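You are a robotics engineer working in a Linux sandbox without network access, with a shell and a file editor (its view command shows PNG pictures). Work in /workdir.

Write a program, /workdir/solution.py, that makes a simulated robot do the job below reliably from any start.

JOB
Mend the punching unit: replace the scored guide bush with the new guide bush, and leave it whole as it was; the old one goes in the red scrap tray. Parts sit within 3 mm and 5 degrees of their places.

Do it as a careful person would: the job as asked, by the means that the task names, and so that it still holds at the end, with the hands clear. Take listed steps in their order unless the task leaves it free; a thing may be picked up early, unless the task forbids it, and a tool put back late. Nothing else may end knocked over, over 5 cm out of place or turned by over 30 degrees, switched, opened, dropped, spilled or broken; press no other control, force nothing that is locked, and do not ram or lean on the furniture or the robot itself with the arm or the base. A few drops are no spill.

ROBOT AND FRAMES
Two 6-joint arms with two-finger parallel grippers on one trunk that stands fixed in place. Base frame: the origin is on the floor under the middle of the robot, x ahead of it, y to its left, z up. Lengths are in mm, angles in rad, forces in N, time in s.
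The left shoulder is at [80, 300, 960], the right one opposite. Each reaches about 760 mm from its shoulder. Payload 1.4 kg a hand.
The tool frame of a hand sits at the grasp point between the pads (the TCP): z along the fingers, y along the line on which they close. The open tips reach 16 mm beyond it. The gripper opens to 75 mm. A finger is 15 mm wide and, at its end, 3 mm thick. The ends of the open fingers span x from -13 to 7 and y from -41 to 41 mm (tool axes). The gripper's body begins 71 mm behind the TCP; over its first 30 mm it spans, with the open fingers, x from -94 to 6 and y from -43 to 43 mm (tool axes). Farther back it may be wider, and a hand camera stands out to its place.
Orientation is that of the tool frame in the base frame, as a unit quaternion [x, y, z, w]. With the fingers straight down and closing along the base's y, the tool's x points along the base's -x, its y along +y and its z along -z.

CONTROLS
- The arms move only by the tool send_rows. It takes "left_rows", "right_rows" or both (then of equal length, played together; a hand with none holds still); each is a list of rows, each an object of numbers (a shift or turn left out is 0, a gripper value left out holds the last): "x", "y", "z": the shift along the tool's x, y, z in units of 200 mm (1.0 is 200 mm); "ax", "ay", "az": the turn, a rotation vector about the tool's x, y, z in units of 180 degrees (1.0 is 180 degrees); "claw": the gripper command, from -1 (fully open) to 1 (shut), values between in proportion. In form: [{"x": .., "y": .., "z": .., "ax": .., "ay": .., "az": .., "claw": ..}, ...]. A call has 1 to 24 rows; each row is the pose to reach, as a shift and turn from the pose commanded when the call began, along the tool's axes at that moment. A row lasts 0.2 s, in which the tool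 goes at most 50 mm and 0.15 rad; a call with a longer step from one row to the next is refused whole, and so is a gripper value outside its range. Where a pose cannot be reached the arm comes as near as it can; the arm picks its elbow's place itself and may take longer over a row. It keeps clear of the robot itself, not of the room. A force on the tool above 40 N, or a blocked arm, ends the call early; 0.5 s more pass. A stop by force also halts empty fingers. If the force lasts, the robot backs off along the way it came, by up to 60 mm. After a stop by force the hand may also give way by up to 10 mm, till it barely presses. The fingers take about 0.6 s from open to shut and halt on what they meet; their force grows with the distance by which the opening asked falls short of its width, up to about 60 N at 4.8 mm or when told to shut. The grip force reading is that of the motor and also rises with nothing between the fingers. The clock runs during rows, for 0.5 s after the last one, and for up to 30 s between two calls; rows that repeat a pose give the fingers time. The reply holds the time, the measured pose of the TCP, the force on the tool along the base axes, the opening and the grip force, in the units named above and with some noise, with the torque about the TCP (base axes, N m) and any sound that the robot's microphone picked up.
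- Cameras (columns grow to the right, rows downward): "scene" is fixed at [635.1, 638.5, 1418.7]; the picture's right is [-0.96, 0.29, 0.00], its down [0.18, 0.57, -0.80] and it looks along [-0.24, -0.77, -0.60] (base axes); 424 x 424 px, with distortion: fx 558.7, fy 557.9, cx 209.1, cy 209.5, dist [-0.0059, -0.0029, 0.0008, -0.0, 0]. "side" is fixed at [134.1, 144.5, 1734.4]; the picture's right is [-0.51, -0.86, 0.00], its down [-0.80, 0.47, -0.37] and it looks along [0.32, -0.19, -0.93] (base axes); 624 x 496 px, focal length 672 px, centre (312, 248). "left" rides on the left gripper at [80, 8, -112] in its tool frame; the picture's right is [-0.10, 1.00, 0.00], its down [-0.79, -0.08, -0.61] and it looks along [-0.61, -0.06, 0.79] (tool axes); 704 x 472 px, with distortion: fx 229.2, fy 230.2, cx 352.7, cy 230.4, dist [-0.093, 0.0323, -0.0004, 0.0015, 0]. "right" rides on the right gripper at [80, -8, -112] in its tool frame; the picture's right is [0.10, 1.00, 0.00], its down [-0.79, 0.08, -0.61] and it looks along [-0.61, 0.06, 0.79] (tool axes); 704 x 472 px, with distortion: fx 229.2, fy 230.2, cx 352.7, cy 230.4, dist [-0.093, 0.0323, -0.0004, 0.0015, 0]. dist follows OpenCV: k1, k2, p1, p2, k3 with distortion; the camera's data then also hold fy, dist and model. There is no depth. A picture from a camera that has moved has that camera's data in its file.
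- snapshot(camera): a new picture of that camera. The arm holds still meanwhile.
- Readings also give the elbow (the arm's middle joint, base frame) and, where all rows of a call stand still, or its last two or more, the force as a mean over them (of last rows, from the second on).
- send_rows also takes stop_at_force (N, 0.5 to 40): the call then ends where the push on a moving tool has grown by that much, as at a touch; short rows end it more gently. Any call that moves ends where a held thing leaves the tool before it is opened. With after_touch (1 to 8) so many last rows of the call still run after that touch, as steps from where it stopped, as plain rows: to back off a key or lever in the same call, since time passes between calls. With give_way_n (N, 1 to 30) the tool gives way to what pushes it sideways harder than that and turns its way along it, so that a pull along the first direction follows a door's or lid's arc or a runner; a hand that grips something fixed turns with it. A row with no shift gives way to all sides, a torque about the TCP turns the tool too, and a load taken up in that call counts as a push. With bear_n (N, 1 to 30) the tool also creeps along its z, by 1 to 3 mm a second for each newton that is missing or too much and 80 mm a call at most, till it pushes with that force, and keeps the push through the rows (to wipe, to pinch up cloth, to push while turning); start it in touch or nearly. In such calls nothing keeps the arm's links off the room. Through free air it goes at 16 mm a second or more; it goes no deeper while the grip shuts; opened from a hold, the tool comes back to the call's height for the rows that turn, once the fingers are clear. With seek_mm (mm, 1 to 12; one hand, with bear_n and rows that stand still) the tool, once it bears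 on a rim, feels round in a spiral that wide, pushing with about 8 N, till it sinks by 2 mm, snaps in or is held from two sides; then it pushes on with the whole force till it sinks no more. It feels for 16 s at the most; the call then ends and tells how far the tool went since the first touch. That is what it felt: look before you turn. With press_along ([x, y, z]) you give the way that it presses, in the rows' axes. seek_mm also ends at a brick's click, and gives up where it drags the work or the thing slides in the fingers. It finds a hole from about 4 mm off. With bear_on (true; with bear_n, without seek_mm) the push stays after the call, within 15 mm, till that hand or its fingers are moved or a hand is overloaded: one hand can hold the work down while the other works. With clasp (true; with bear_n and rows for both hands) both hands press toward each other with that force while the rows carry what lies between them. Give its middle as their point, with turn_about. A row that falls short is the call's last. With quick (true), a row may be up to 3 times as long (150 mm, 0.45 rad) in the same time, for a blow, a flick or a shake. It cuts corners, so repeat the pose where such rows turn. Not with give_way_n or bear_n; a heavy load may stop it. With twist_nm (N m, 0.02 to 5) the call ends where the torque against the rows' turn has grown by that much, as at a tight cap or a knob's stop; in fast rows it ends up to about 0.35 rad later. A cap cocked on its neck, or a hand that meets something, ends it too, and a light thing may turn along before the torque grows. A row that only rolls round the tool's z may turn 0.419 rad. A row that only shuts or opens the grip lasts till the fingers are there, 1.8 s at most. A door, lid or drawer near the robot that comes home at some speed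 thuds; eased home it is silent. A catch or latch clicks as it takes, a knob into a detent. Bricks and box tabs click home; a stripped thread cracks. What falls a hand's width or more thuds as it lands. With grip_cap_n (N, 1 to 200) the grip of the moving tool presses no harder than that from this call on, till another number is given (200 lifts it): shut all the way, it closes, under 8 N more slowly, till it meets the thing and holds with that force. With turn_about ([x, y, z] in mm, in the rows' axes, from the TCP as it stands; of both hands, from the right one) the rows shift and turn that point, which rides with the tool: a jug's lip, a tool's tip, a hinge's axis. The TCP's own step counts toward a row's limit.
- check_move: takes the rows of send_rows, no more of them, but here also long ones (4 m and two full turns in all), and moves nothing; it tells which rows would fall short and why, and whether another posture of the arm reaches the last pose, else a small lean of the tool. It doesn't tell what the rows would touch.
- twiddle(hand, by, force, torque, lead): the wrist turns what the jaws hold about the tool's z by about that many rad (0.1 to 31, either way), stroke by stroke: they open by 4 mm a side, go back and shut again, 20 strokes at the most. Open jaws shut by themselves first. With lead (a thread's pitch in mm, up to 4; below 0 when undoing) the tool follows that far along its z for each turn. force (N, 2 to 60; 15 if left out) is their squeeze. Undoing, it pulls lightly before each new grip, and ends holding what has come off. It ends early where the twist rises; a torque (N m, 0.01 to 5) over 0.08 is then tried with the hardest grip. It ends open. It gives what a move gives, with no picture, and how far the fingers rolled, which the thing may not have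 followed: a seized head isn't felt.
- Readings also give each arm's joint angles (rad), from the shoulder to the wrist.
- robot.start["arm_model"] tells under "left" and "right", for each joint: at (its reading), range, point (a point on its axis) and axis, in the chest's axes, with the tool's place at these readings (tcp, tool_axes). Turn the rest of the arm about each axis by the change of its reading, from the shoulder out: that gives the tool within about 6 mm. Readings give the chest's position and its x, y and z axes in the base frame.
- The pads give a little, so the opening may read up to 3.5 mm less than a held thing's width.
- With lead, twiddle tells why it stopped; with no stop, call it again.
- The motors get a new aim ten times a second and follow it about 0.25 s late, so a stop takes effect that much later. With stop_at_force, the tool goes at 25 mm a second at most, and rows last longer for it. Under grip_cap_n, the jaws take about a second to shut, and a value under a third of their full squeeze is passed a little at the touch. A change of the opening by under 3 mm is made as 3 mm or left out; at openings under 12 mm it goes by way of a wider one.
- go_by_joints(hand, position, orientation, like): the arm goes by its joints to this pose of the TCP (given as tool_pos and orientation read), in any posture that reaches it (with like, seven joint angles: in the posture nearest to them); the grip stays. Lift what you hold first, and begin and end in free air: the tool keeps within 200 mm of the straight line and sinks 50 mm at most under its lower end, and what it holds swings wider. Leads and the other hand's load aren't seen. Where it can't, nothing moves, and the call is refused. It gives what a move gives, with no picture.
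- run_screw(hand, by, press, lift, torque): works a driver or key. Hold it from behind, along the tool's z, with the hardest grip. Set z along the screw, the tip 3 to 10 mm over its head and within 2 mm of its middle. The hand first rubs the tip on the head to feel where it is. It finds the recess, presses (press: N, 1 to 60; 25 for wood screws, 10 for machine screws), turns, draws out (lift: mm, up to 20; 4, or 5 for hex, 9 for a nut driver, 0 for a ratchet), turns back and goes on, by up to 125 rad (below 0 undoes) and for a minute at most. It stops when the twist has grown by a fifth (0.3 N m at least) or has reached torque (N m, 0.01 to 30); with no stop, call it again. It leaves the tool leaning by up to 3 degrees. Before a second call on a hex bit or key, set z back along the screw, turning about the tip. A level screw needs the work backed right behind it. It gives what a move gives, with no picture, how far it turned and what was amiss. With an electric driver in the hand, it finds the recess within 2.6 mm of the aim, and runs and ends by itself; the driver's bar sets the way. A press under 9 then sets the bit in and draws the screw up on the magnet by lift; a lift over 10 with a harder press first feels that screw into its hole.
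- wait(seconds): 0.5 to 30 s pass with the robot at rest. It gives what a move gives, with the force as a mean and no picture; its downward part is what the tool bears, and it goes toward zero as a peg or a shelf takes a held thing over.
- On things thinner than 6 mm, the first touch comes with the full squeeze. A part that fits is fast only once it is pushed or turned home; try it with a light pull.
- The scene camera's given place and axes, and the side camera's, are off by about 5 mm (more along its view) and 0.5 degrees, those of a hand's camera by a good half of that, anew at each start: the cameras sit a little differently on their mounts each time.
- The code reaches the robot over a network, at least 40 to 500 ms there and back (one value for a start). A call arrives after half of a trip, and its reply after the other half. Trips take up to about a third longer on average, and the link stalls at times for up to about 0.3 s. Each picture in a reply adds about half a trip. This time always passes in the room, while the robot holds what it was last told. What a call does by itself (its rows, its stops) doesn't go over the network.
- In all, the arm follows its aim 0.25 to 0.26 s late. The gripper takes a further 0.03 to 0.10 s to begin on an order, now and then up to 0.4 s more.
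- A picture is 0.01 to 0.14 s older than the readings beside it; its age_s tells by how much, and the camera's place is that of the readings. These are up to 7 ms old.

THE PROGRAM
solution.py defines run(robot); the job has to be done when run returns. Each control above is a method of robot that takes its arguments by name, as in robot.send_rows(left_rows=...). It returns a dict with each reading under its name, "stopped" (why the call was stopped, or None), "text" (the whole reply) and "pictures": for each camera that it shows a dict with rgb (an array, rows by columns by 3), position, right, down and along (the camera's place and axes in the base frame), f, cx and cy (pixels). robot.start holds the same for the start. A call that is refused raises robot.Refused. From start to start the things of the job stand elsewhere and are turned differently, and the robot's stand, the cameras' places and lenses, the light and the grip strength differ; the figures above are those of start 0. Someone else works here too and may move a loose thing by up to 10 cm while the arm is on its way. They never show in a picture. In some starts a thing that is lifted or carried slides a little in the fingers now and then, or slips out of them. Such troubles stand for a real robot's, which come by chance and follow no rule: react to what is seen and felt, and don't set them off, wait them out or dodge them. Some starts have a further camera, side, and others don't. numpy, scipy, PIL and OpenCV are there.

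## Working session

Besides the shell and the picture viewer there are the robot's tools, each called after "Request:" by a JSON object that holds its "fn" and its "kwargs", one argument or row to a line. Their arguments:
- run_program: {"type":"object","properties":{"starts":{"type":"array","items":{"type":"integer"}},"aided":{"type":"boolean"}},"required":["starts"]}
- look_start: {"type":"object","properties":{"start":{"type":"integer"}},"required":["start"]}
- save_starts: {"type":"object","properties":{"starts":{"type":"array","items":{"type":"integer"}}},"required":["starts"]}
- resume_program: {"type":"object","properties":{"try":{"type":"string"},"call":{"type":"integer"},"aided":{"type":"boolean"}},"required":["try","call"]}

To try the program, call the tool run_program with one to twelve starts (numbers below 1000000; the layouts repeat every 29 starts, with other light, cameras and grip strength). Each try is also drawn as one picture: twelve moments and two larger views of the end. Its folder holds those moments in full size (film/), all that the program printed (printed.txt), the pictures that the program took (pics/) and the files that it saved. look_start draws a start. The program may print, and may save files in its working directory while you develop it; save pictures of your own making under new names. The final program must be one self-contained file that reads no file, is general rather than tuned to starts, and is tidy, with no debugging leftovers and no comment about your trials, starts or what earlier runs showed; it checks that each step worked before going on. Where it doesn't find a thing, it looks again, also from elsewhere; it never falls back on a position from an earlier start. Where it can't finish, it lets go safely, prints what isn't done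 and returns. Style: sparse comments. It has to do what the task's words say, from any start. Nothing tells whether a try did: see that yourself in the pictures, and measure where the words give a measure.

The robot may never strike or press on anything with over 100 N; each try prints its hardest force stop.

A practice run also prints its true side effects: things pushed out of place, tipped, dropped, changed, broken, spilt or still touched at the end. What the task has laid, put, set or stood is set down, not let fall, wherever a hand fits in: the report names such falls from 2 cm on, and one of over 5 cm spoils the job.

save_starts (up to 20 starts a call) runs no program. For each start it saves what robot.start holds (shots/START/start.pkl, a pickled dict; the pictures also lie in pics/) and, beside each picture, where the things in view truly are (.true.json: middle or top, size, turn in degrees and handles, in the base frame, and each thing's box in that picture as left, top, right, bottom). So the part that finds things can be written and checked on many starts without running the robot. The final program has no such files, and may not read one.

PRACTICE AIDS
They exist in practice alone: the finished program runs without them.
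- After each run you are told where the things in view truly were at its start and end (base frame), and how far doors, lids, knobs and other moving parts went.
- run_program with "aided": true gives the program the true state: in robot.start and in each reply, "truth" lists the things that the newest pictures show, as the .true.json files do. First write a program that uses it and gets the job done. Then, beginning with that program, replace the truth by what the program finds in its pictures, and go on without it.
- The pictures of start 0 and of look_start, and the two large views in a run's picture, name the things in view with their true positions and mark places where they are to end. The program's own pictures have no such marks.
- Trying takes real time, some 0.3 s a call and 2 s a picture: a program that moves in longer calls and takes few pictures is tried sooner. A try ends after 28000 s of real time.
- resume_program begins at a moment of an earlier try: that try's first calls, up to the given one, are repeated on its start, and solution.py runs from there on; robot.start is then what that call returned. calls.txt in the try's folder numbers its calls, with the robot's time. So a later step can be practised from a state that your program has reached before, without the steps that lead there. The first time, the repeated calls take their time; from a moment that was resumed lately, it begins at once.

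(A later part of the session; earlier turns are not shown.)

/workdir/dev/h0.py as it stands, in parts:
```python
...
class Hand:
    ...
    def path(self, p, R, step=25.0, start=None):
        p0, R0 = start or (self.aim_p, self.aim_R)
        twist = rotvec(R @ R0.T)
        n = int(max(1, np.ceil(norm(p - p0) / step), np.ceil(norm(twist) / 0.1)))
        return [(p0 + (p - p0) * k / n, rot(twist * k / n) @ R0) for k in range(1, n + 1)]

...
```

```bash
cd /workdir && ls -la . dev runs && cat dev/p1_core.py
```

```text
.:
total 56
drwxr-xr-x  7 agent agent  4096 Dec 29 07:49 .
drwxr-xr-x 22 root  root   4096 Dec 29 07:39 ..
drwxr-xr-x  2 agent agent  4096 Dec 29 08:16 dev
drwxr-xr-x  2 agent agent  4096 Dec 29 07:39 pics
drwxr-xr-x 10 agent agent  4096 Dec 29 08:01 runs
drwxr-xr-x 42 agent agent  4096 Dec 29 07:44 shots
-rw-r--r--  1 agent agent   637 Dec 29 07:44 show_truth.py
-rw-r--r--  1 agent agent 17781 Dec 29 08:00 solution.py
drwxr-xr-x  3 agent agent  4096 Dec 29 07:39 start0

dev:
total 80
drwxr-xr-x 2 agent agent  4096 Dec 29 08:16 .
drwxr-xr-x 7 agent agent  4096 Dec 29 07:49 ..
-rw-r--r-- 1 agent agent  4819 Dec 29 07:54 an1.py
-rw-r--r-- 1 agent agent  1481 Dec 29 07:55 an2.py
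-rw-r--r-- 1 agent agent   778 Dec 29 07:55 an3.py
-rw-r--r-- 1 agent agent  1673 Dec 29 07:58 an4.py
-rw-r--r-- 1 agent agent  1177 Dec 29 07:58 an5.py
-rw-r--r-- 1 agent agent  1101 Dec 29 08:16 an6.py
-rw-r--r-- 1 agent agent  2124 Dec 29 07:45 base.py
-rw-r--r-- 1 agent agent   909 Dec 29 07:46 e1.py
-rw-r--r-- 1 agent agent  1211 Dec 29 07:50 e2.py
-rw-r--r-- 1 agent agent  2058 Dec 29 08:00 e3.py
-rw-r--r-- 1 agent agent  5317 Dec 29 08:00 h0.py
-rw-r--r-- 1 agent agent  1476 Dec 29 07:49 kin.py
-rw-r--r-- 1 agent agent 10406 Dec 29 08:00 p1_core.py
-rw-r--r-- 1 agent agent  1114 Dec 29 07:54 vis0.py

runs:
total 40
drwxr-xr-x 10 agent agent 4096 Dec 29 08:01 .
drwxr-xr-x  7 agent agent 4096 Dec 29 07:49 ..
drwxr-xr-x  4 agent agent 4096 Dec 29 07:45 003_start0
drwxr-xr-x  4 agent agent 4096 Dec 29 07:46 004_start0
drwxr-xr-x  4 agent agent 4096 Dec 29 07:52 005_start0
drwxr-xr-x  4 agent agent 4096 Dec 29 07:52 005_start1
drwxr-xr-x  4 agent agent 4096 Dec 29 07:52 005_start3
drwxr-xr-x  4 agent agent 4096 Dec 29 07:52 005_start7
drwxr-xr-x  4 agent agent 4096 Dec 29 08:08 006_start0
drwxr-xr-x  4 agent agent 4096 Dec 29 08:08 006_start7
import cv2
import numpy as np
from scipy.spatial.transform import Rotation

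X, Y, Z = np.eye(3)
I3 = np.eye(3)
rad = np.radians


def vec(*v):
    return np.array(v, float)


def norm(v):
    return np.linalg.norm(v, axis=-1)


def unit(v):
    return v / (norm(v)[..., None] + 1e-12)


def rot(v):
    return cv2.Rodrigues(np.asarray(v, float))[0]


def rotvec(R):
    return Rotation.from_matrix(R).as_rotvec()


def turn(a):
    return rot(Z * a)


def lean(yaw, pitch):
    """Tool axes with the fingers down, swung forward by pitch and heading along yaw."""
    return turn(yaw) @ rot(-Y * pitch) @ np.diag([-1.0, 1.0, -1.0])


def spread(shift, angle):
    return np.diag(np.r_[np.broadcast_to(shift, 3), rad(np.broadcast_to(angle, 3))] ** 2)


class Picture:
    def __init__(self, pic):
        self.img = pic["rgb"].astype(np.float32)
        self.R = Rotation.from_matrix(np.column_stack([pic["right"], pic["down"], pic["along"]])).as_matrix()
        self.t = np.array(pic["position"], float)
        self.f = vec(pic["f"], pic.get("fy", pic["f"]))
        self.c = vec(pic["cx"], pic["cy"])
        self.dist = np.array(pic.get("dist", np.zeros(5)), float)

    def project(self, P):
        Q = (P - self.t) @ self.R
        z = np.maximum(Q[..., 2], 1.0)
        x, y = Q[..., 0] / z, Q[..., 1] / z
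        r = np.minimum(x * x + y * y, 9.0)
        k1, k2, p1, p2, k3 = self.dist
        g = 1 + r * (k1 + r * (k2 + r * k3))
        uv = np.stack([x * g + 2 * p1 * x * y + p2 * (r + 2 * x * x), y * g + p1 * (r + 2 * y * y) + 2 * p2 * x * y], -1)
        return np.clip(uv * self.f + self.c, -3000, 3000)

    def rays(self, uv):
        K = np.array([[self.f[0], 0, self.c[0]], [0, self.f[1], self.c[1]], [0, 0, 1]])
        xy = cv2.undistortPoints(np.asarray(uv, float).reshape(-1, 1, 2), K, self.dist).reshape(-1, 2)
        return np.c_[xy, np.ones(len(xy))] @ self.R.T

    def on_level(self, uv, z):
        d = self.rays(uv)
        return self.t + d * ((z - self.t[2]) / np.minimum(d[:, 2], -1e-3))[:, None]

    def inside(self, uv, margin=5):
        h, w = self.img.shape[:2]
        return (uv[..., 0] > margin) & (uv[..., 0] < w - 1 - margin) & (uv[..., 1] > margin) & (uv[..., 1] < h - 1 - margin)


def sample(img, uv):
    flat = uv.reshape(-1, 2).astype(np.float32)
    grid = np.resize(flat, (len(flat) // 1024 + 1, 1024, 2))
    out = cv2.remap(img, grid, None, cv2.INTER_LINEAR, borderMode=cv2.BORDER_REPLICATE)
    return out.reshape((-1,) + img.shape[2:])[:len(flat)].reshape(uv.shape[:-1] + img.shape[2:])


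# An outline has one row per point: place, tangent, way inward, colour gained inward, 1 for a thin line.
ANY, GREEN, RED = vec(0, 0, 0), vec(-1, 1, 0), vec(1, -1, 0)
DARK, YELLOW = -vec(0.3, 0.3, 0.3), vec(0, 1, -1)


def marks(P, T, D, colour, thin=0):
    cols = [np.broadcast_to(np.asarray(a, float), P.shape) for a in (P, T, D, colour)]
    return np.hstack(cols + [np.full((len(P), 1), float(thin))])


def line(a, b, inward, colour, thin=0, step=3.0, trim=2.0):
    a, b = vec(*a), vec(*b)
    length = norm(b - a)
    s = np.linspace(trim, length - trim, max(2, int(length / step)))
    return marks(a + s[:, None] * unit(b - a), unit(b - a), inward, colour, thin)


def normals(pic, edges, R, p):
    P = edges[:, :3] @ R.T + p
    uv = pic.project(P)
    along = unit(pic.project(P + 0.2 * edges[:, 3:6] @ R.T) - uv)
    n = along[:, ::-1] * (1, -1)
    n *= np.sign((n * (pic.project(P + 0.2 * edges[:, 6:9] @ R.T) - uv)).sum(1))[:, None]
    return P, uv, n


def edge_strength(pic, edges, uv, n, s):
    """How much each point looks like its edge, at the half-pixel offsets s along the normal."""
    wide = np.arange(s[0] - 2.5, s[-1] + 2.6, 0.5)
    at = uv[:, None] + wide[:, None] * n[:, None]
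    side = (n[:, ::-1] * (1, -1))[:, None]
    row = sum(sample(pic.img, at + k * side) for k in (-1.2, 0, 1.2)) / 3
    step = row[:, 7:-3] + row[:, 6:-4] - row[:, 4:-6] - row[:, 3:-7]
    groove = row[:, 10:] + row[:, :-10] - 2 * row[:, 5:-5]
    change = np.where(edges[:, 12, None, None] > 0, groove, step)
    colour = edges[:, None, 9:12]
    strength = np.where(norm(colour) > 0, (change * colour).sum(2), 0.4 * norm(change))
    return strength / (row[:, 7:-3].mean(2) + row[:, 3:-7].mean(2) + row.mean((1, 2))[:, None] + 30) * 3


def fit_pose(pic, outline, R, p, cov, pivot=None, hidden=None, reaches=(5, 3, 2, 2), start=None):
    """Pulls a body's outline onto the picture's edges. cov is the doubt in its shift and its turn about pivot."""
    pivot = p if pivot is None else pivot
    prior = np.linalg.inv(cov)
    x = np.zeros(6) if start is None else start.copy()

    def pose(x):
        Q = rot(x[3:])
        return Q @ R, pivot + Q @ (p - pivot) + x[:3]

    info, share, count = prior, 0.0, 0
    for reach in reaches:
        R1, p1 = pose(x)
        edges = outline(R1.T @ (pic.t - p1))
        P, uv, n = normals(pic, edges, R1, p1)
        seen = pic.inside(uv) if hidden is None else pic.inside(uv) & ~hidden(P)
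        if seen.sum() < 8:
            return Fit(*pose(x), x, cov, 0.0, 0)
        edges, uv, n = edges[seen], uv[seen], n[seen]
        s = np.arange(-reach - 0.5, reach + 0.6, 0.5)
        e = edge_strength(pic, edges, uv, n, s)
        peak = (e[:, 1:-1] >= e[:, :-2]) & (e[:, 1:-1] >= e[:, 2:])
        k = (e[:, 1:-1] * peak * (1 - 0.5 * (s[1:-1] / reach) ** 2)).argmax(1) + 1
        i = np.arange(len(k))
        a, b, c = e[i, k - 1], e[i, k], e[i, k + 1]
        goal = uv + n * (s[k] + 0.5 * np.clip((a - c) / (2 * (a - 2 * b + c) - 1e-9), -1, 1))[:, None]
        weight = np.clip(b / 0.25, 0, 1) * (b > 0.06) * peak[i, k - 1]

        def miss(x):
            R2, p2 = pose(x)
            return ((pic.project(edges[:, :3] @ R2.T + p2) - goal) * n).sum(1)

        for _ in range(3):
            r = miss(x)
            J = np.column_stack([(miss(x + h) - r) / h.sum() for h in np.diag([1e-2] * 3 + [1e-4] * 3)])
            w = weight / (1 + (r / max(0.5, reach / 4)) ** 2) / 0.7 ** 2
            info = J.T @ (J * w[:, None]) + prior
            x = x - np.linalg.solve(info, J.T @ (w * r) + prior @ x)
        good = (weight > 0) & (np.abs(miss(x)) < 0.9)
        share, count = good.mean(), int(good.sum())
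    return Fit(*pose(x), x, np.linalg.inv(info), share, count)


class Fit:
    def __init__(self, R, p, x, cov, share, count):
        self.R, self.p, self.x, self.cov, self.share, self.count = R, p, x, cov, share, count


# The unit's own frame is the world: origin on the bench under the punch, y from the nose to the back, z up.
TOP, NOSE, BACK, HALF, BEVEL = 82.0, -26.0, 137.0, 26.0, 1.5


def frame_outline(eye):
    s = 1.0 if eye[0] > 0 else -1.0
    w, b, face = HALF - BEVEL, BEVEL, s * HALF
    out = [line((-s * w, NOSE, TOP), (-s * w, BACK, TOP), s * X, GREEN),
           line((s * (HALF - b / 2), NOSE, TOP - b / 2), (s * (HALF - b / 2), BACK, TOP - b / 2), Z, GREEN, 1)]
    if eye[1] < BACK:
        out.append(line((-w, BACK, TOP), (w, BACK, TOP), -Y, GREEN))
    if eye[1] > NOSE:
        out.append(line((-w, NOSE, TOP), (w, NOSE, TOP), Y, GREEN))
    if abs(eye[0]) > HALF + 15:
        out += [line((face, BACK - b, b), (face, BACK - b, TOP - b), -Y, GREEN),
                line((face, NOSE + b, b), (face, BACK - b, b), Z, GREEN),
                line((face, NOSE + b, 52), (face, NOSE + b, TOP - b), Y, GREEN),
                line((face, NOSE + b, b), (face, NOSE + b, 26), Y, GREEN),
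                line((s * (HALF - b / 2), NOSE, 27.25), (s * (HALF - b / 2), 66, 27.25), Z, GREEN, 1)]
        if s < 0:
            out += [line((face, 66, 24), (face, 122, 24), -Z, -DARK), line((face, 66, 4.3), (face, 66, 24), Y, -DARK),
                    line((face, 122.3, 4.3), (face, 122.3, 24), -Y, -DARK)]
    return np.vstack(out)


def seek_frame(pic, hidden, reach=56):
    """Rough shift and turn of the frame's outline that best fits the green in the picture."""
    soft = cv2.GaussianBlur(pic.img, (0, 0), 1)
    green = np.clip((soft[..., 1] - soft[..., 0]) / (soft.sum(2) + 20) * 10, 0, 1)
    green = cv2.GaussianBlur(green, (0, 0), 2)
    edges = frame_outline(pic.t)
    edges = edges[(edges[:, 12] == 0) & (edges[:, 10] == 1) & ~hidden(edges[:, :3])]
    middle = vec(0, 55, 50)
    sight = unit(middle - pic.t)
    shifts = np.mgrid[-reach:reach + 1:2, -reach:reach + 1:2].reshape(2, -1).T
    found = []
    for roll in rad([-8, -4, 0, 4, 8]):
        for depth in (-24, -12, 0, 12, 24):
            R = rot(sight * roll)
            p = middle - R @ middle + sight * depth
            _, uv, n = normals(pic, edges, R, p)
            at = uv + shifts[:, None]
            score = (sample(green, at + 3 * n) - sample(green, at - 3 * n)).mean(1)
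            centre = pic.project(middle) + shifts[score.argmax()]
            swing = rot(np.cross(sight, unit(pic.rays(centre)[0])))
            found.append((score.max(), swing @ R, pic.t + swing @ (p - pic.t)))
    return [f[1:] for f in sorted(found, key=lambda f: -f[0])[:4]]


class Arm:
    def __init__(self, model, chest):
        keep = [i for i, a in enumerate(model["axis"]) if norm(vec(*a)) > 0.5]
        self.keep = keep
        self.q0 = vec(*model["at"])[keep]
        self.limits = np.array(model["range"])[keep]
        self.points = np.array(model["point"])[keep] + chest
        self.axes = unit(np.array(model["axis"])[keep])
        self.tcp = vec(*model["tcp"]) + chest
        self.R0 = Rotation.from_matrix(np.array(model["tool_axes"]).T).as_matrix()

    def forward(self, q):
        R, t, points, axes = I3, np.zeros(3), [], []
        for point, axis, a in zip(self.points, self.axes, q - self.q0):
            points.append(R @ point + t)
            axes.append(R @ axis)
            Q = rot(axis * a)
            t, R = t + R @ (point - Q @ point), R @ Q
        p = R @ self.tcp + t
        return p, R @ self.R0, np.vstack([np.cross(axes, p - np.array(points)).T, np.array(axes).T])

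    def inverse(self, p, R, q):
        scale = vec(1, 1, 1, 200, 200, 200)
        for _ in range(40):
            p1, R1, J = self.forward(q)
            e = np.r_[p - p1, rotvec(R @ R1.T)] * scale
            if norm(e) < 0.01:
                break
            J = J * scale[:, None]
            dq = np.linalg.solve(J.T @ J + 4 * np.eye(6), J.T @ e)
            q = np.clip(q + dq * min(1, 0.4 / np.abs(dq).max()), self.limits[:, 0], self.limits[:, 1])
        return q, norm(e)
```

```bash
cd /workdir && cat dev/h0.py && cat dev/e3.py && cat dev/an6.py
```

```text
import pickle
LOG=[]
class Hand:
    def __init__(self, robot, side):
        self.robot, self.side = robot, side
        self.arm = Arm(robot.start["arm_model"][side], vec(*robot.start["chest position"]))
        self.shoulder = self.arm.points[0]
        self.take(robot.start)
        self.aim_p, self.aim_R = self.p.copy(), self.R.copy()
        pic = Picture(robot.start["pictures"][side])
        self.cam_R, self.cam_t = self.R.T @ pic.R, self.R.T @ (pic.t - self.p)
        self.mount = self.cam_t.copy()
        self.origin, self.error = np.zeros(3), np.zeros(7)
        self.doubt = np.diag(np.r_[[15.0] * 3, rad([4, 4, 4, 4])] ** 2)
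        self.last_look = self.p.copy()

    def take(self, reply):
        self.reply = reply
        self.p = vec(*reply[self.side + "_tool_pos"])
        self.R = Rotation.from_quat(reply[self.side + "_orientation"]).as_matrix()
        self.q = vec(*reply[self.side + "_joint angles"])[self.arm.keep]
        self.force = vec(*reply[self.side + "_ft_force"])
        self.gap = reply[self.side + "_finger_gap"]

    def swing(self, p):
        return turn(np.arctan2(p[1] - self.shoulder[1], p[0] - self.shoulder[0]))

    def to_world(self, p, R, error=None):
        e = self.error if error is None else error
        A, W = self.swing(p), turn(-e[6])
        return W @ (p + A @ e[:3] - self.origin), W @ rot(A @ e[3:6]) @ R

    def to_read(self, p, R):
        W = turn(self.error[6])
        true = W @ p + self.origin
        A = self.swing(true - self.swing(true) @ self.error[:3])
        return true - A @ self.error[:3], rot(-A @ self.error[3:6]) @ W @ R

    def pose(self):
        return self.to_world(self.p, self.R)

    def heading(self, p):
        d = p - self.to_world(self.shoulder, I3, self.error * [0, 0, 0, 0, 0, 0, 1])[0]
        return np.arctan2(d[1], d[0])

    def send(self, poses, claw=None, **options):
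        for i in range(0, len(poses), 24):
            rows = []
            for p, R in poses[i:i + 24]:
                shift, twist = self.aim_R.T @ (p - self.aim_p) / 200, rotvec(self.aim_R.T @ R) / np.pi
                rows.append(dict(zip(("x", "y", "z", "ax", "ay", "az"), map(float, np.r_[shift, twist]))))
                if claw is not None:
                    rows[-1]["claw"] = float(claw)
            self.take(self.robot.send_rows(**{self.side + "_rows": rows}, **options))
            self.aim_p, self.aim_R = p, R
            LOG.append(('send',self.side,self.reply,p,R))
            if self.reply['stopped'] or 'out of reach' in self.reply['text']:
                print('STOP',self.reply['stopped'],[l for l in self.reply['text'].split('\n') if 'out of reach' in l])
                self.aim_p, self.aim_R = self.p.copy(), self.R.copy()
                return False
        return True

    def path(self, p, R, step=25.0, start=None):
        p0, R0 = start or (self.aim_p, self.aim_R)
        twist = rotvec(R @ R0.T)
        n = int(max(1, np.ceil(norm(p - p0) / step), np.ceil(norm(twist) / 0.1)))
        return [(p0 + (p - p0) * k / n, rot(twist * k / n) @ R0) for k in range(1, n + 1)]

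    def move(self, p, R, step=25.0, **options):
        return self.send(self.path(*self.to_read(p, R), step), **options)

    def look(self, hidden=None, tag=''):
        raw = self.robot.snapshot(camera=self.side)
        pic = Picture(raw["pictures"][self.side])
        R = pic.R @ self.cam_R.T
        p = pic.t - R @ self.cam_t
        moved = norm(p - self.last_look)
        self.last_look = p
        self.doubt += np.diag(np.r_[[1.2 + 0.02 * moved] * 3, rad([0.15 + 0.004 * moved] * 3), 0] ** 2)

        def place(error):
            tcp, axes = self.to_world(p, R, error)
            pic.R, pic.t = axes @ self.cam_R, tcp + axes @ self.mount
            pic.tcp, pic.axes = tcp, axes
            return tcp, axes

        steps = np.diag([1e-2] * 3 + [1e-4] * 4)
        near = [place(self.error + h) for h in steps]
        tcp, axes = place(self.error)
        H = -np.column_stack([np.r_[a - tcp, rotvec(A @ axes.T)] / h.sum() for (a, A), h in zip(near, steps)])
        cov = H @ self.doubt @ H.T
        def hid(P):
            d=pic.t-P; s=np.clip(-(P[:,:2]*d[:,:2]).sum(1)/(d[:,:2]**2).sum(1),0,1); Q=P+d*s[:,None]
            return (norm(Q[:,:2])<21)&(Q[:,2]>80)&(Q[:,2]<160)
        fit = fit_pose(pic, frame_outline, I3, np.zeros(3), cov, tcp, hid, (7, 4, 2, 2))
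        if fit.share < 0.75:
            for R1, p1 in seek_frame(pic, hid):
                start = np.r_[p1 - tcp + R1 @ tcp, rotvec(R1)]
                other = fit_pose(pic, frame_outline, I3, np.zeros(3), cov, tcp, hid, (8, 5, 3, 2, 2), start)
                fit = other if other.count > fit.count else fit
        if fit.share > 0.6:
            K = self.doubt @ H.T @ np.linalg.inv(cov)
            want = tcp - fit.R.T @ fit.x[:3], fit.R.T @ axes
            for _ in range(3):
                a, A = place(self.error)
                self.error = self.error - K @ np.r_[want[0] - a, rotvec(want[1] @ A.T)]
            self.doubt = self.doubt - K @ (cov - fit.cov) @ K.T
        place(self.error)
        LOG.append(('look',tag,raw,self.reply,dict(R=pic.R,t=pic.t,tcp=pic.tcp,axes=pic.axes,share=fit.share,x=fit.x,error=self.error.copy(),p=p,Rr=R,aim=self.aim_p.copy(),gap=self.gap)))
        pic.fit=fit
        return pic
def run(robot):
    try: go(robot)
    finally: pickle.dump(LOG,open('log.pkl','wb'))
def go(robot):
    L=Hand(robot,'left'); H=Hand(robot,'right')
    L.send(L.path(vec(290,400,1040),lean(0.3,0.1)))
    H.origin=vec(483,-122,740)
    def at(p,pitch=20,yaw=0): 
        p=vec(*p); return p,lean(H.heading(p)+rad(yaw),rad(pitch))
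    H.move(*at((-30,20,220))); H.look(tag='first')
    # finger stereo
    for k,p in enumerate([(-20,-20,230),(-20,30,240),(-10,80,220)]):
        H.move(*at(p,30))
        for g in (75,55,35,20):
            H.send([(H.aim_p,H.aim_R)]*4,claw=1-g/37.5); H.look(tag=f'gap{g}')
    rng=np.random.default_rng(0)
    p0,R0=at((0,70,130)); H.move(p0+Z*40,R0,claw=1); H.look(); pr,Rr=H.to_read(p0,R0)
    def jp(q): return H.arm.forward(q)[:2]
    def rel(q,q0):
        p,R=jp(q); a,A=jp(q0); return tp+(p-a),R@A.T@Rr
    for mode in ('d1','d2','uni','none'):
        for k in range(8):
            tp=pr+rng.uniform(-3,3,3)
            q,_=H.arm.inverse(tp,Rr,H.q)
            if mode=='d1':
                poses=H.path(tp,Rr)+[rel(q+(-1)**i*0.022*(1-i/18)*vec(1,1,-1,-1,1,1),q) for i in range(19)]
            if mode=='d2':
                poses=H.path(tp,Rr)+[rel(q+(-1)**(i//2)*0.014*(1-(i//2)/10)*vec(1,1,-1,-1,1,1),q) for i in range(22)]
            if mode=='uni':
                J=H.arm.forward(q)[2]; d=np.sign(np.linalg.solve(J,vec(0,0,-1,0,0,0))); d[[0,4,5]]=1
                up=rel(q-d*vec(.025,.025,.05,.05,.025,.025),q)
                poses=H.path(*up)+[up]+H.path(tp,Rr,3,up)
            if mode=='none': poses=H.path(tp,Rr)
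            H.send(poses); H.look(tag=mode)
            if k%4==3:
                for j in range(3):
                    H.send(H.path(H.aim_p-Z*5,Rr,3)); H.look(tag=mode+'_down')
    for pitch in (10,20,30):
        p,R=at((0,80,115),pitch); H.move(p,R); H.look(); H.move(p-Z*8,R,4); H.look()
        for k in range(10):
            H.send(H.path(H.aim_p-Z*2,H.aim_R)+[(H.aim_p-Z*2,H.aim_R)]*2); H.look(tag=f'touch{pitch}')
            if H.force[2]>12: break
        H.move(p+Z*15,R)
import sys,pickle; sys.path.insert(0,'/workdir/dev')
from p1_core import *
np.set_printoptions(precision=1,suppress=True,linewidth=190)
for s in (0,7):
    L=pickle.load(open(f'/workdir/runs/006_start{s}/log.pkl','rb'))
    looks=[l for l in L if l[0]=='look']
    print('start',s,'min share',min(l[4]['share'] for l in looks),'err',looks[-1][4]['error'][:3],np.degrees(looks[-1][4]['error'][3:]))
    for mode in ('d1','d2','uni','none'):
        a=np.array([np.r_[l[4]['p']-l[4]['aim'],l[4]['tcp']-l[4]['aim']] for l in looks if l[1]==mode])
        print(mode,'read mean',a[:,:3].mean(0),'std',a[:,:3].std(0).round(2).tolist(),'true std',a[:,3:].std(0).round(2).tolist())
        b=np.array([l[4]['tcp']-l[4]['aim'] for l in looks if l[1]==mode+'_down']).reshape(2,3,3)-a[[3,7],None,3:]
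        print('    down',*b.reshape(-1,3))
    if s==0:
      for l in looks:
        if l[1].startswith('touch'):
            d=l[4]; print(l[1],'aimz',(d['aim'][2]-740).round(1),'read',(d['p']-[483,-122,740]),'true',d['tcp'],'pitch',np.degrees(np.arccos(-d['axes'][2,2])).round(1),'f',l[3]['right_ft_force'])
```

```bash
cd /workdir && ls runs/006_start0 runs/006_start0/pics | head -30 && cat shots/0/pics/000_scene.true.json | head -80; cat dev/kin.py dev/vis0.py
```

```text
runs/006_start0:
calls.txt
film
film.png
log.pkl
pics
printed.txt
solution.py

runs/006_start0/pics:
000_left.json
000_left.png
000_right.json
000_right.png
000_scene.json
000_scene.png
000_side.json
000_side.png
003_right.json
003_right.png
007_right.json
007_right.png
009_right.json
009_right.png
012_right.json
012_right.png
014_right.json
014_right.png
018_right.json
018_right.png
{"time_s": 0.0, "things": [{"name": "guide bush", "centre": [415.0, -159.0, 767.0], "size": [36.0, 36.0, 55.0], "yaw": -17.0, "tilt": 0, "foot_top_z": [740.0, 795.0], "box": [188, 205, 207, 235]}, {"name": "stripper spring", "centre": [483.0, -122.0, 849.0], "size": [32.0, 30.0, 34.0], "yaw": -90.0, "tilt": 0, "foot_top_z": [832.0, 866.0], "box": [155, 196, 175, 215]}, {"name": "spring collar", "centre": [483.0, -122.0, 871.0], "size": [34.0, 34.0, 10.0], "yaw": -90.0, "tilt": 0, "foot_top_z": [866.0, 876.0], "box": [154, 185, 175, 200]}, {"name": "headed punch", "centre": [483.0, -122.0, 838.0], "size": [22.0, 22.0, 104.0], "yaw": -90.0, "tilt": 0, "foot_top_z": [786.0, 890.0], "box": [157, 179, 171, 193]}, {"name": "scored guide bush", "centre": [483.0, -122.0, 811.0], "size": [36.0, 36.0, 55.0], "yaw": -90.0, "tilt": 0, "foot_top_z": [784.0, 839.0], "box": [155, 208, 176, 221]}, {"name": "red scrap tray", "top": [473.0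, 100.0, 744.0], "size": [88.0, 118.0], "yaw": -90.0}, {"name": "blue plug gauge", "centre": [425.0, 297.0, 773.0], "size": [19.0, 19.0, 54.0], "yaw": -90.0, "tilt": 0, "foot_top_z": [746.0, 800.0], "box": [285, 414, 298, 426]}, {"name": "green plug gauge", "centre": [449.0, 253.0, 773.0], "size": [19.0, 19.0, 54.0], "yaw": -90.0, "tilt": 0, "foot_top_z": [746.0, 800.0], "box": [252, 390, 267, 418]}, {"name": "white plug gauge", "centre": [473.0, 297.0, 773.0], "size": [19.0, 19.0, 54.0], "yaw": -90.0, "tilt": 0, "foot_top_z": [746.0, 800.0]}, {"name": "tool block", "centre": [463.0, -215.0, 755.0], "size": [52.0, 124.0, 30.0], "yaw": -90.0, "tilt": 0, "foot_top_z": [740.0, 770.0], "box": [132, 194, 199, 232]}, {"name": "red plug gauge", "centre": [497.0, 253.0, 773.0], "size": [19.0, 19.0, 54.0], "yaw": -90.0, "tilt": 0, "foot_top_z": [746.0, 800.0], "box": [216, 400, 231, 426]}, {"name": "gauge block", "centre": [473.0, 275.0, 751.0], "size": [80.0, 136.0, 22.0], "yaw": -90.0, "tilt": 0, "foot_top_z": [740.0, 762.0], "box": [189, 393, 300, 426]}, {"name": "yellow plug gauge", "centre": [521.0, 297.0, 773.0], "size": [19.0, 19.0, 54.0], "yaw": -90.0, "tilt": 0, "foot_top_z": [746.0, 800.0]}, {"name": "punching unit frame", "centre": [483.0, -66.0, 781.0], "size": [163.0, 52.0, 82.0], "yaw": -90.0, "tilt": 0, "foot_top_z": [740.0, 822.0], "box": [148, 204, 202, 305]}, {"name": "stamped bracket", "centre": [417.0, 470.0, 751.0], "size": [200.0, 54.0, 22.0], "yaw": -90.0, "tilt": 0, "foot_top_z": [740.0, 762.0]}, {"name": "scrap tray", "centre": [473.0, 100.0, 754.0], "size": [100.0, 130.0, 28.0], "yaw": -90.0, "tilt": 0, "foot_top_z": [740.0, 768.0], "box": [159, 296, 258, 373]}]}import numpy as np
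from scipy.spatial.transform import Rotation as Rot
J=[0,1,3,4,5,6]
def rod(v):
    a=np.linalg.norm(v)
    if a<1e-12: return np.eye(3)
    x,y,z=v/a; K=np.array([[0,-z,y],[z,0,-x],[-y,x,0]])
    return np.eye(3)+np.sin(a)*K+(1-np.cos(a))*K@K
def rlog(R): return Rot.from_matrix(R).as_rotvec()
class Kin:
    def __init__(s,m,chest=(0,0,960.)):
        s.q0=np.array(m['at'])[J]; s.lim=np.array(m['range'])[J]
        s.pt=np.array(m['point'])[J]+chest; s.ax=np.array(m['axis'])[J]; s.ax/=np.linalg.norm(s.ax,axis=1)[:,None]
        s.tcp=np.array(m['tcp'])+chest
        s.R0=Rot.from_matrix(np.array(m['tool_axes']).T).as_matrix()
    def fk(s,q,full=False):
        R=np.eye(3); t=np.zeros(3); P=[];A=[]
        for i in range(6):
            P.append(R@s.pt[i]+t); A.append(R@s.ax[i])
            Ri=rod(s.ax[i]*(q[i]-s.q0[i]))
            t=t+R@(s.pt[i]-Ri@s.pt[i]); R=R@Ri
        p=R@s.tcp+t
        if not full: return p,R@s.R0
        P=np.array(P);A=np.array(A)
        return p,R@s.R0,np.vstack([np.cross(A,p-P).T,A.T]),P,A
    def ik(s,p,R,q=None):
        q=(s.q0 if q is None else q).copy()
        for it in range(60):
            p1,R1,Jc,_,_=s.fk(q,True)
            e=np.r_[p-p1,200*rlog(R@R1.T)]
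            if np.linalg.norm(e)<1e-3: break
            Jc[3:]*=200
            dq=np.linalg.solve(Jc.T@Jc+4*np.eye(6),Jc.T@e)
            q=np.clip(q+dq*min(1,0.4/np.abs(dq).max()),s.lim[:,0],s.lim[:,1])
        return q,np.linalg.norm(e)
import numpy as np, cv2
from kin import rod, rlog
class View:
    def __init__(s,pic):
        s.img=pic['rgb'].astype(np.float32)
        s.R=np.column_stack([pic['right'],pic['down'],pic['along']]).astype(float)
        U,_,Vt=np.linalg.svd(s.R); s.R=U@Vt
        s.t=np.array(pic['position'],float)
        s.f=np.array([pic['f'],pic.get('fy',pic['f'])]); s.c=np.array([pic['cx'],pic['cy']])
        s.d=np.array(pic.get('dist',np.zeros(5)),float)
    def px(s,Q):
        x=Q[...,0]/Q[...,2]; y=Q[...,1]/Q[...,2]; r=x*x+y*y; k1,k2,p1,p2,k3=s.d
        g=1+r*(k1+r*(k2+r*k3))
        return np.stack([x*g+2*p1*x*y+p2*(r+2*x*x),y*g+p1*(r+2*y*y)+2*p2*x*y],-1)*s.f+s.c
    def proj(s,P,R=None,t=None):
        return s.px((P-(s.t if t is None else t))@(s.R if R is None else R))
def sample(img,uv):
    return cv2.remap(img,uv[...,0].astype(np.float32),uv[...,1].astype(np.float32),cv2.INTER_LINEAR,borderMode=cv2.BORDER_REPLICATE)
def seg(a,b,step=3,trim=2):
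    a=np.array(a,float);b=np.array(b,float);L=np.linalg.norm(b-a);n=max(2,int((L-2*trim)/step))
    return a+(b-a)*np.linspace(trim/L,1-trim/L,n)[:,None]
```

View /workdir/start0/pics/000_scene.png

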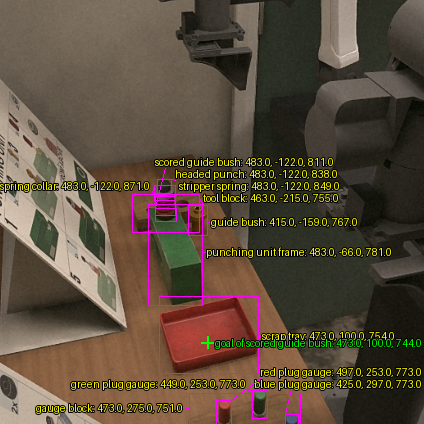

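```bash
cd /workdir && cat > dev/v1.py <<'E'
import sys,pickle; sys.path.insert(0,'/workdir/dev')
from p1_core import *
L=pickle.load(open('/workdir/runs/006_start0/log.pkl','rb'))
looks=[l for l in L if l[0]=='look']
ims=[looks[i][2]['pictures']['right']['rgb'] for i in (0,1,4,16)]
im=np.vstack([np.hstack(ims[:2]),np.hstack(ims[2:])])
cv2.imwrite('/tmp/v.png',im[...,::-1])
print([l[1] for l in looks][:20])
E
python3 dev/v1.py
```

```text
['first', 'gap75', 'gap55', 'gap35', 'gap20', 'gap75', 'gap55', 'gap35', 'gap20', 'gap75', 'gap55', 'gap35', 'gap20', '', 'd1', 'd1', 'd1', 'd1', 'd1_down', 'd1_down']
```

View /tmp/v.png

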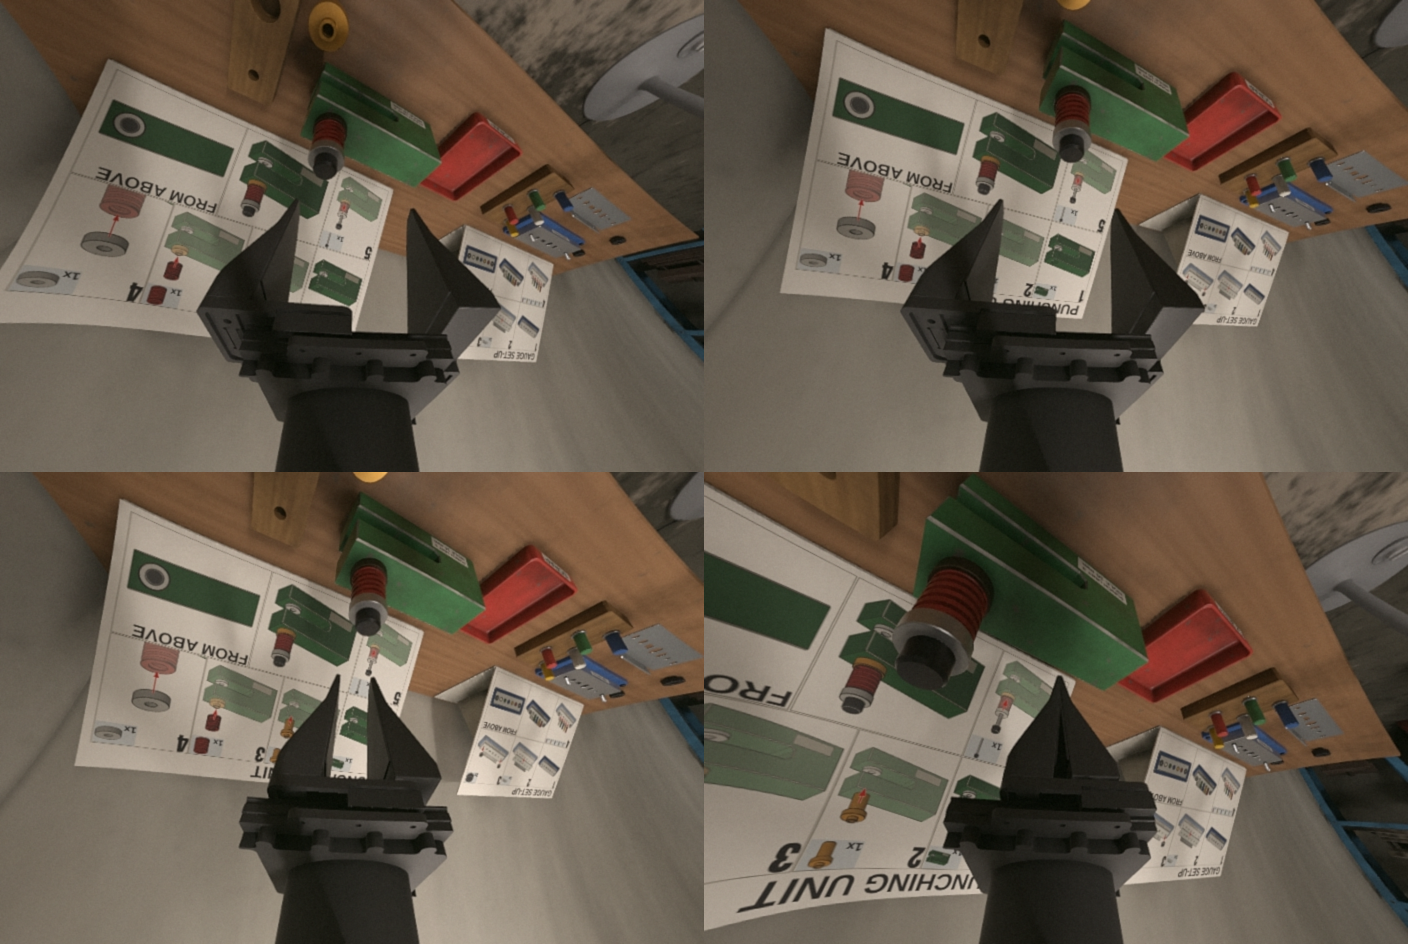

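```bash
cd /workdir && cat > dev/v2.py <<'E'
import sys,pickle; sys.path.insert(0,'/workdir/dev')
from p1_core import *
rows=[]
for s in (0,7):
    L=pickle.load(open(f'/workdir/runs/006_start{s}/log.pkl','rb'))
    looks=[l for l in L if l[0]=='look']
    r=[]
    for g in (75,20):
        a=np.array([l[2]['pictures']['right']['rgb'] for l in looks if l[1]==f'gap{g}'],float).mean(0)
        print([l[4]['gap'] for l in looks if l[1]==f'gap{g}'])
        a=a[185:330,190:510] if g==75 else a[185:330,270:430]
        a=(255*(a/160)**0.6).clip(0,255).astype(np.uint8)
        r.append(cv2.resize(a,None,fx=3,fy=3,interpolation=cv2.INTER_CUBIC))
    rows.append(np.hstack(r))
cv2.imwrite('/tmp/v.png',np.vstack(rows)[...,::-1])
E
python3 dev/v2.py
```

```text
[74.9, 74.6, 74.6]
[20.1, 19.8, 19.5]
[75.0, 74.8, 75.0]
[20.0, 19.8, 20.0]
```

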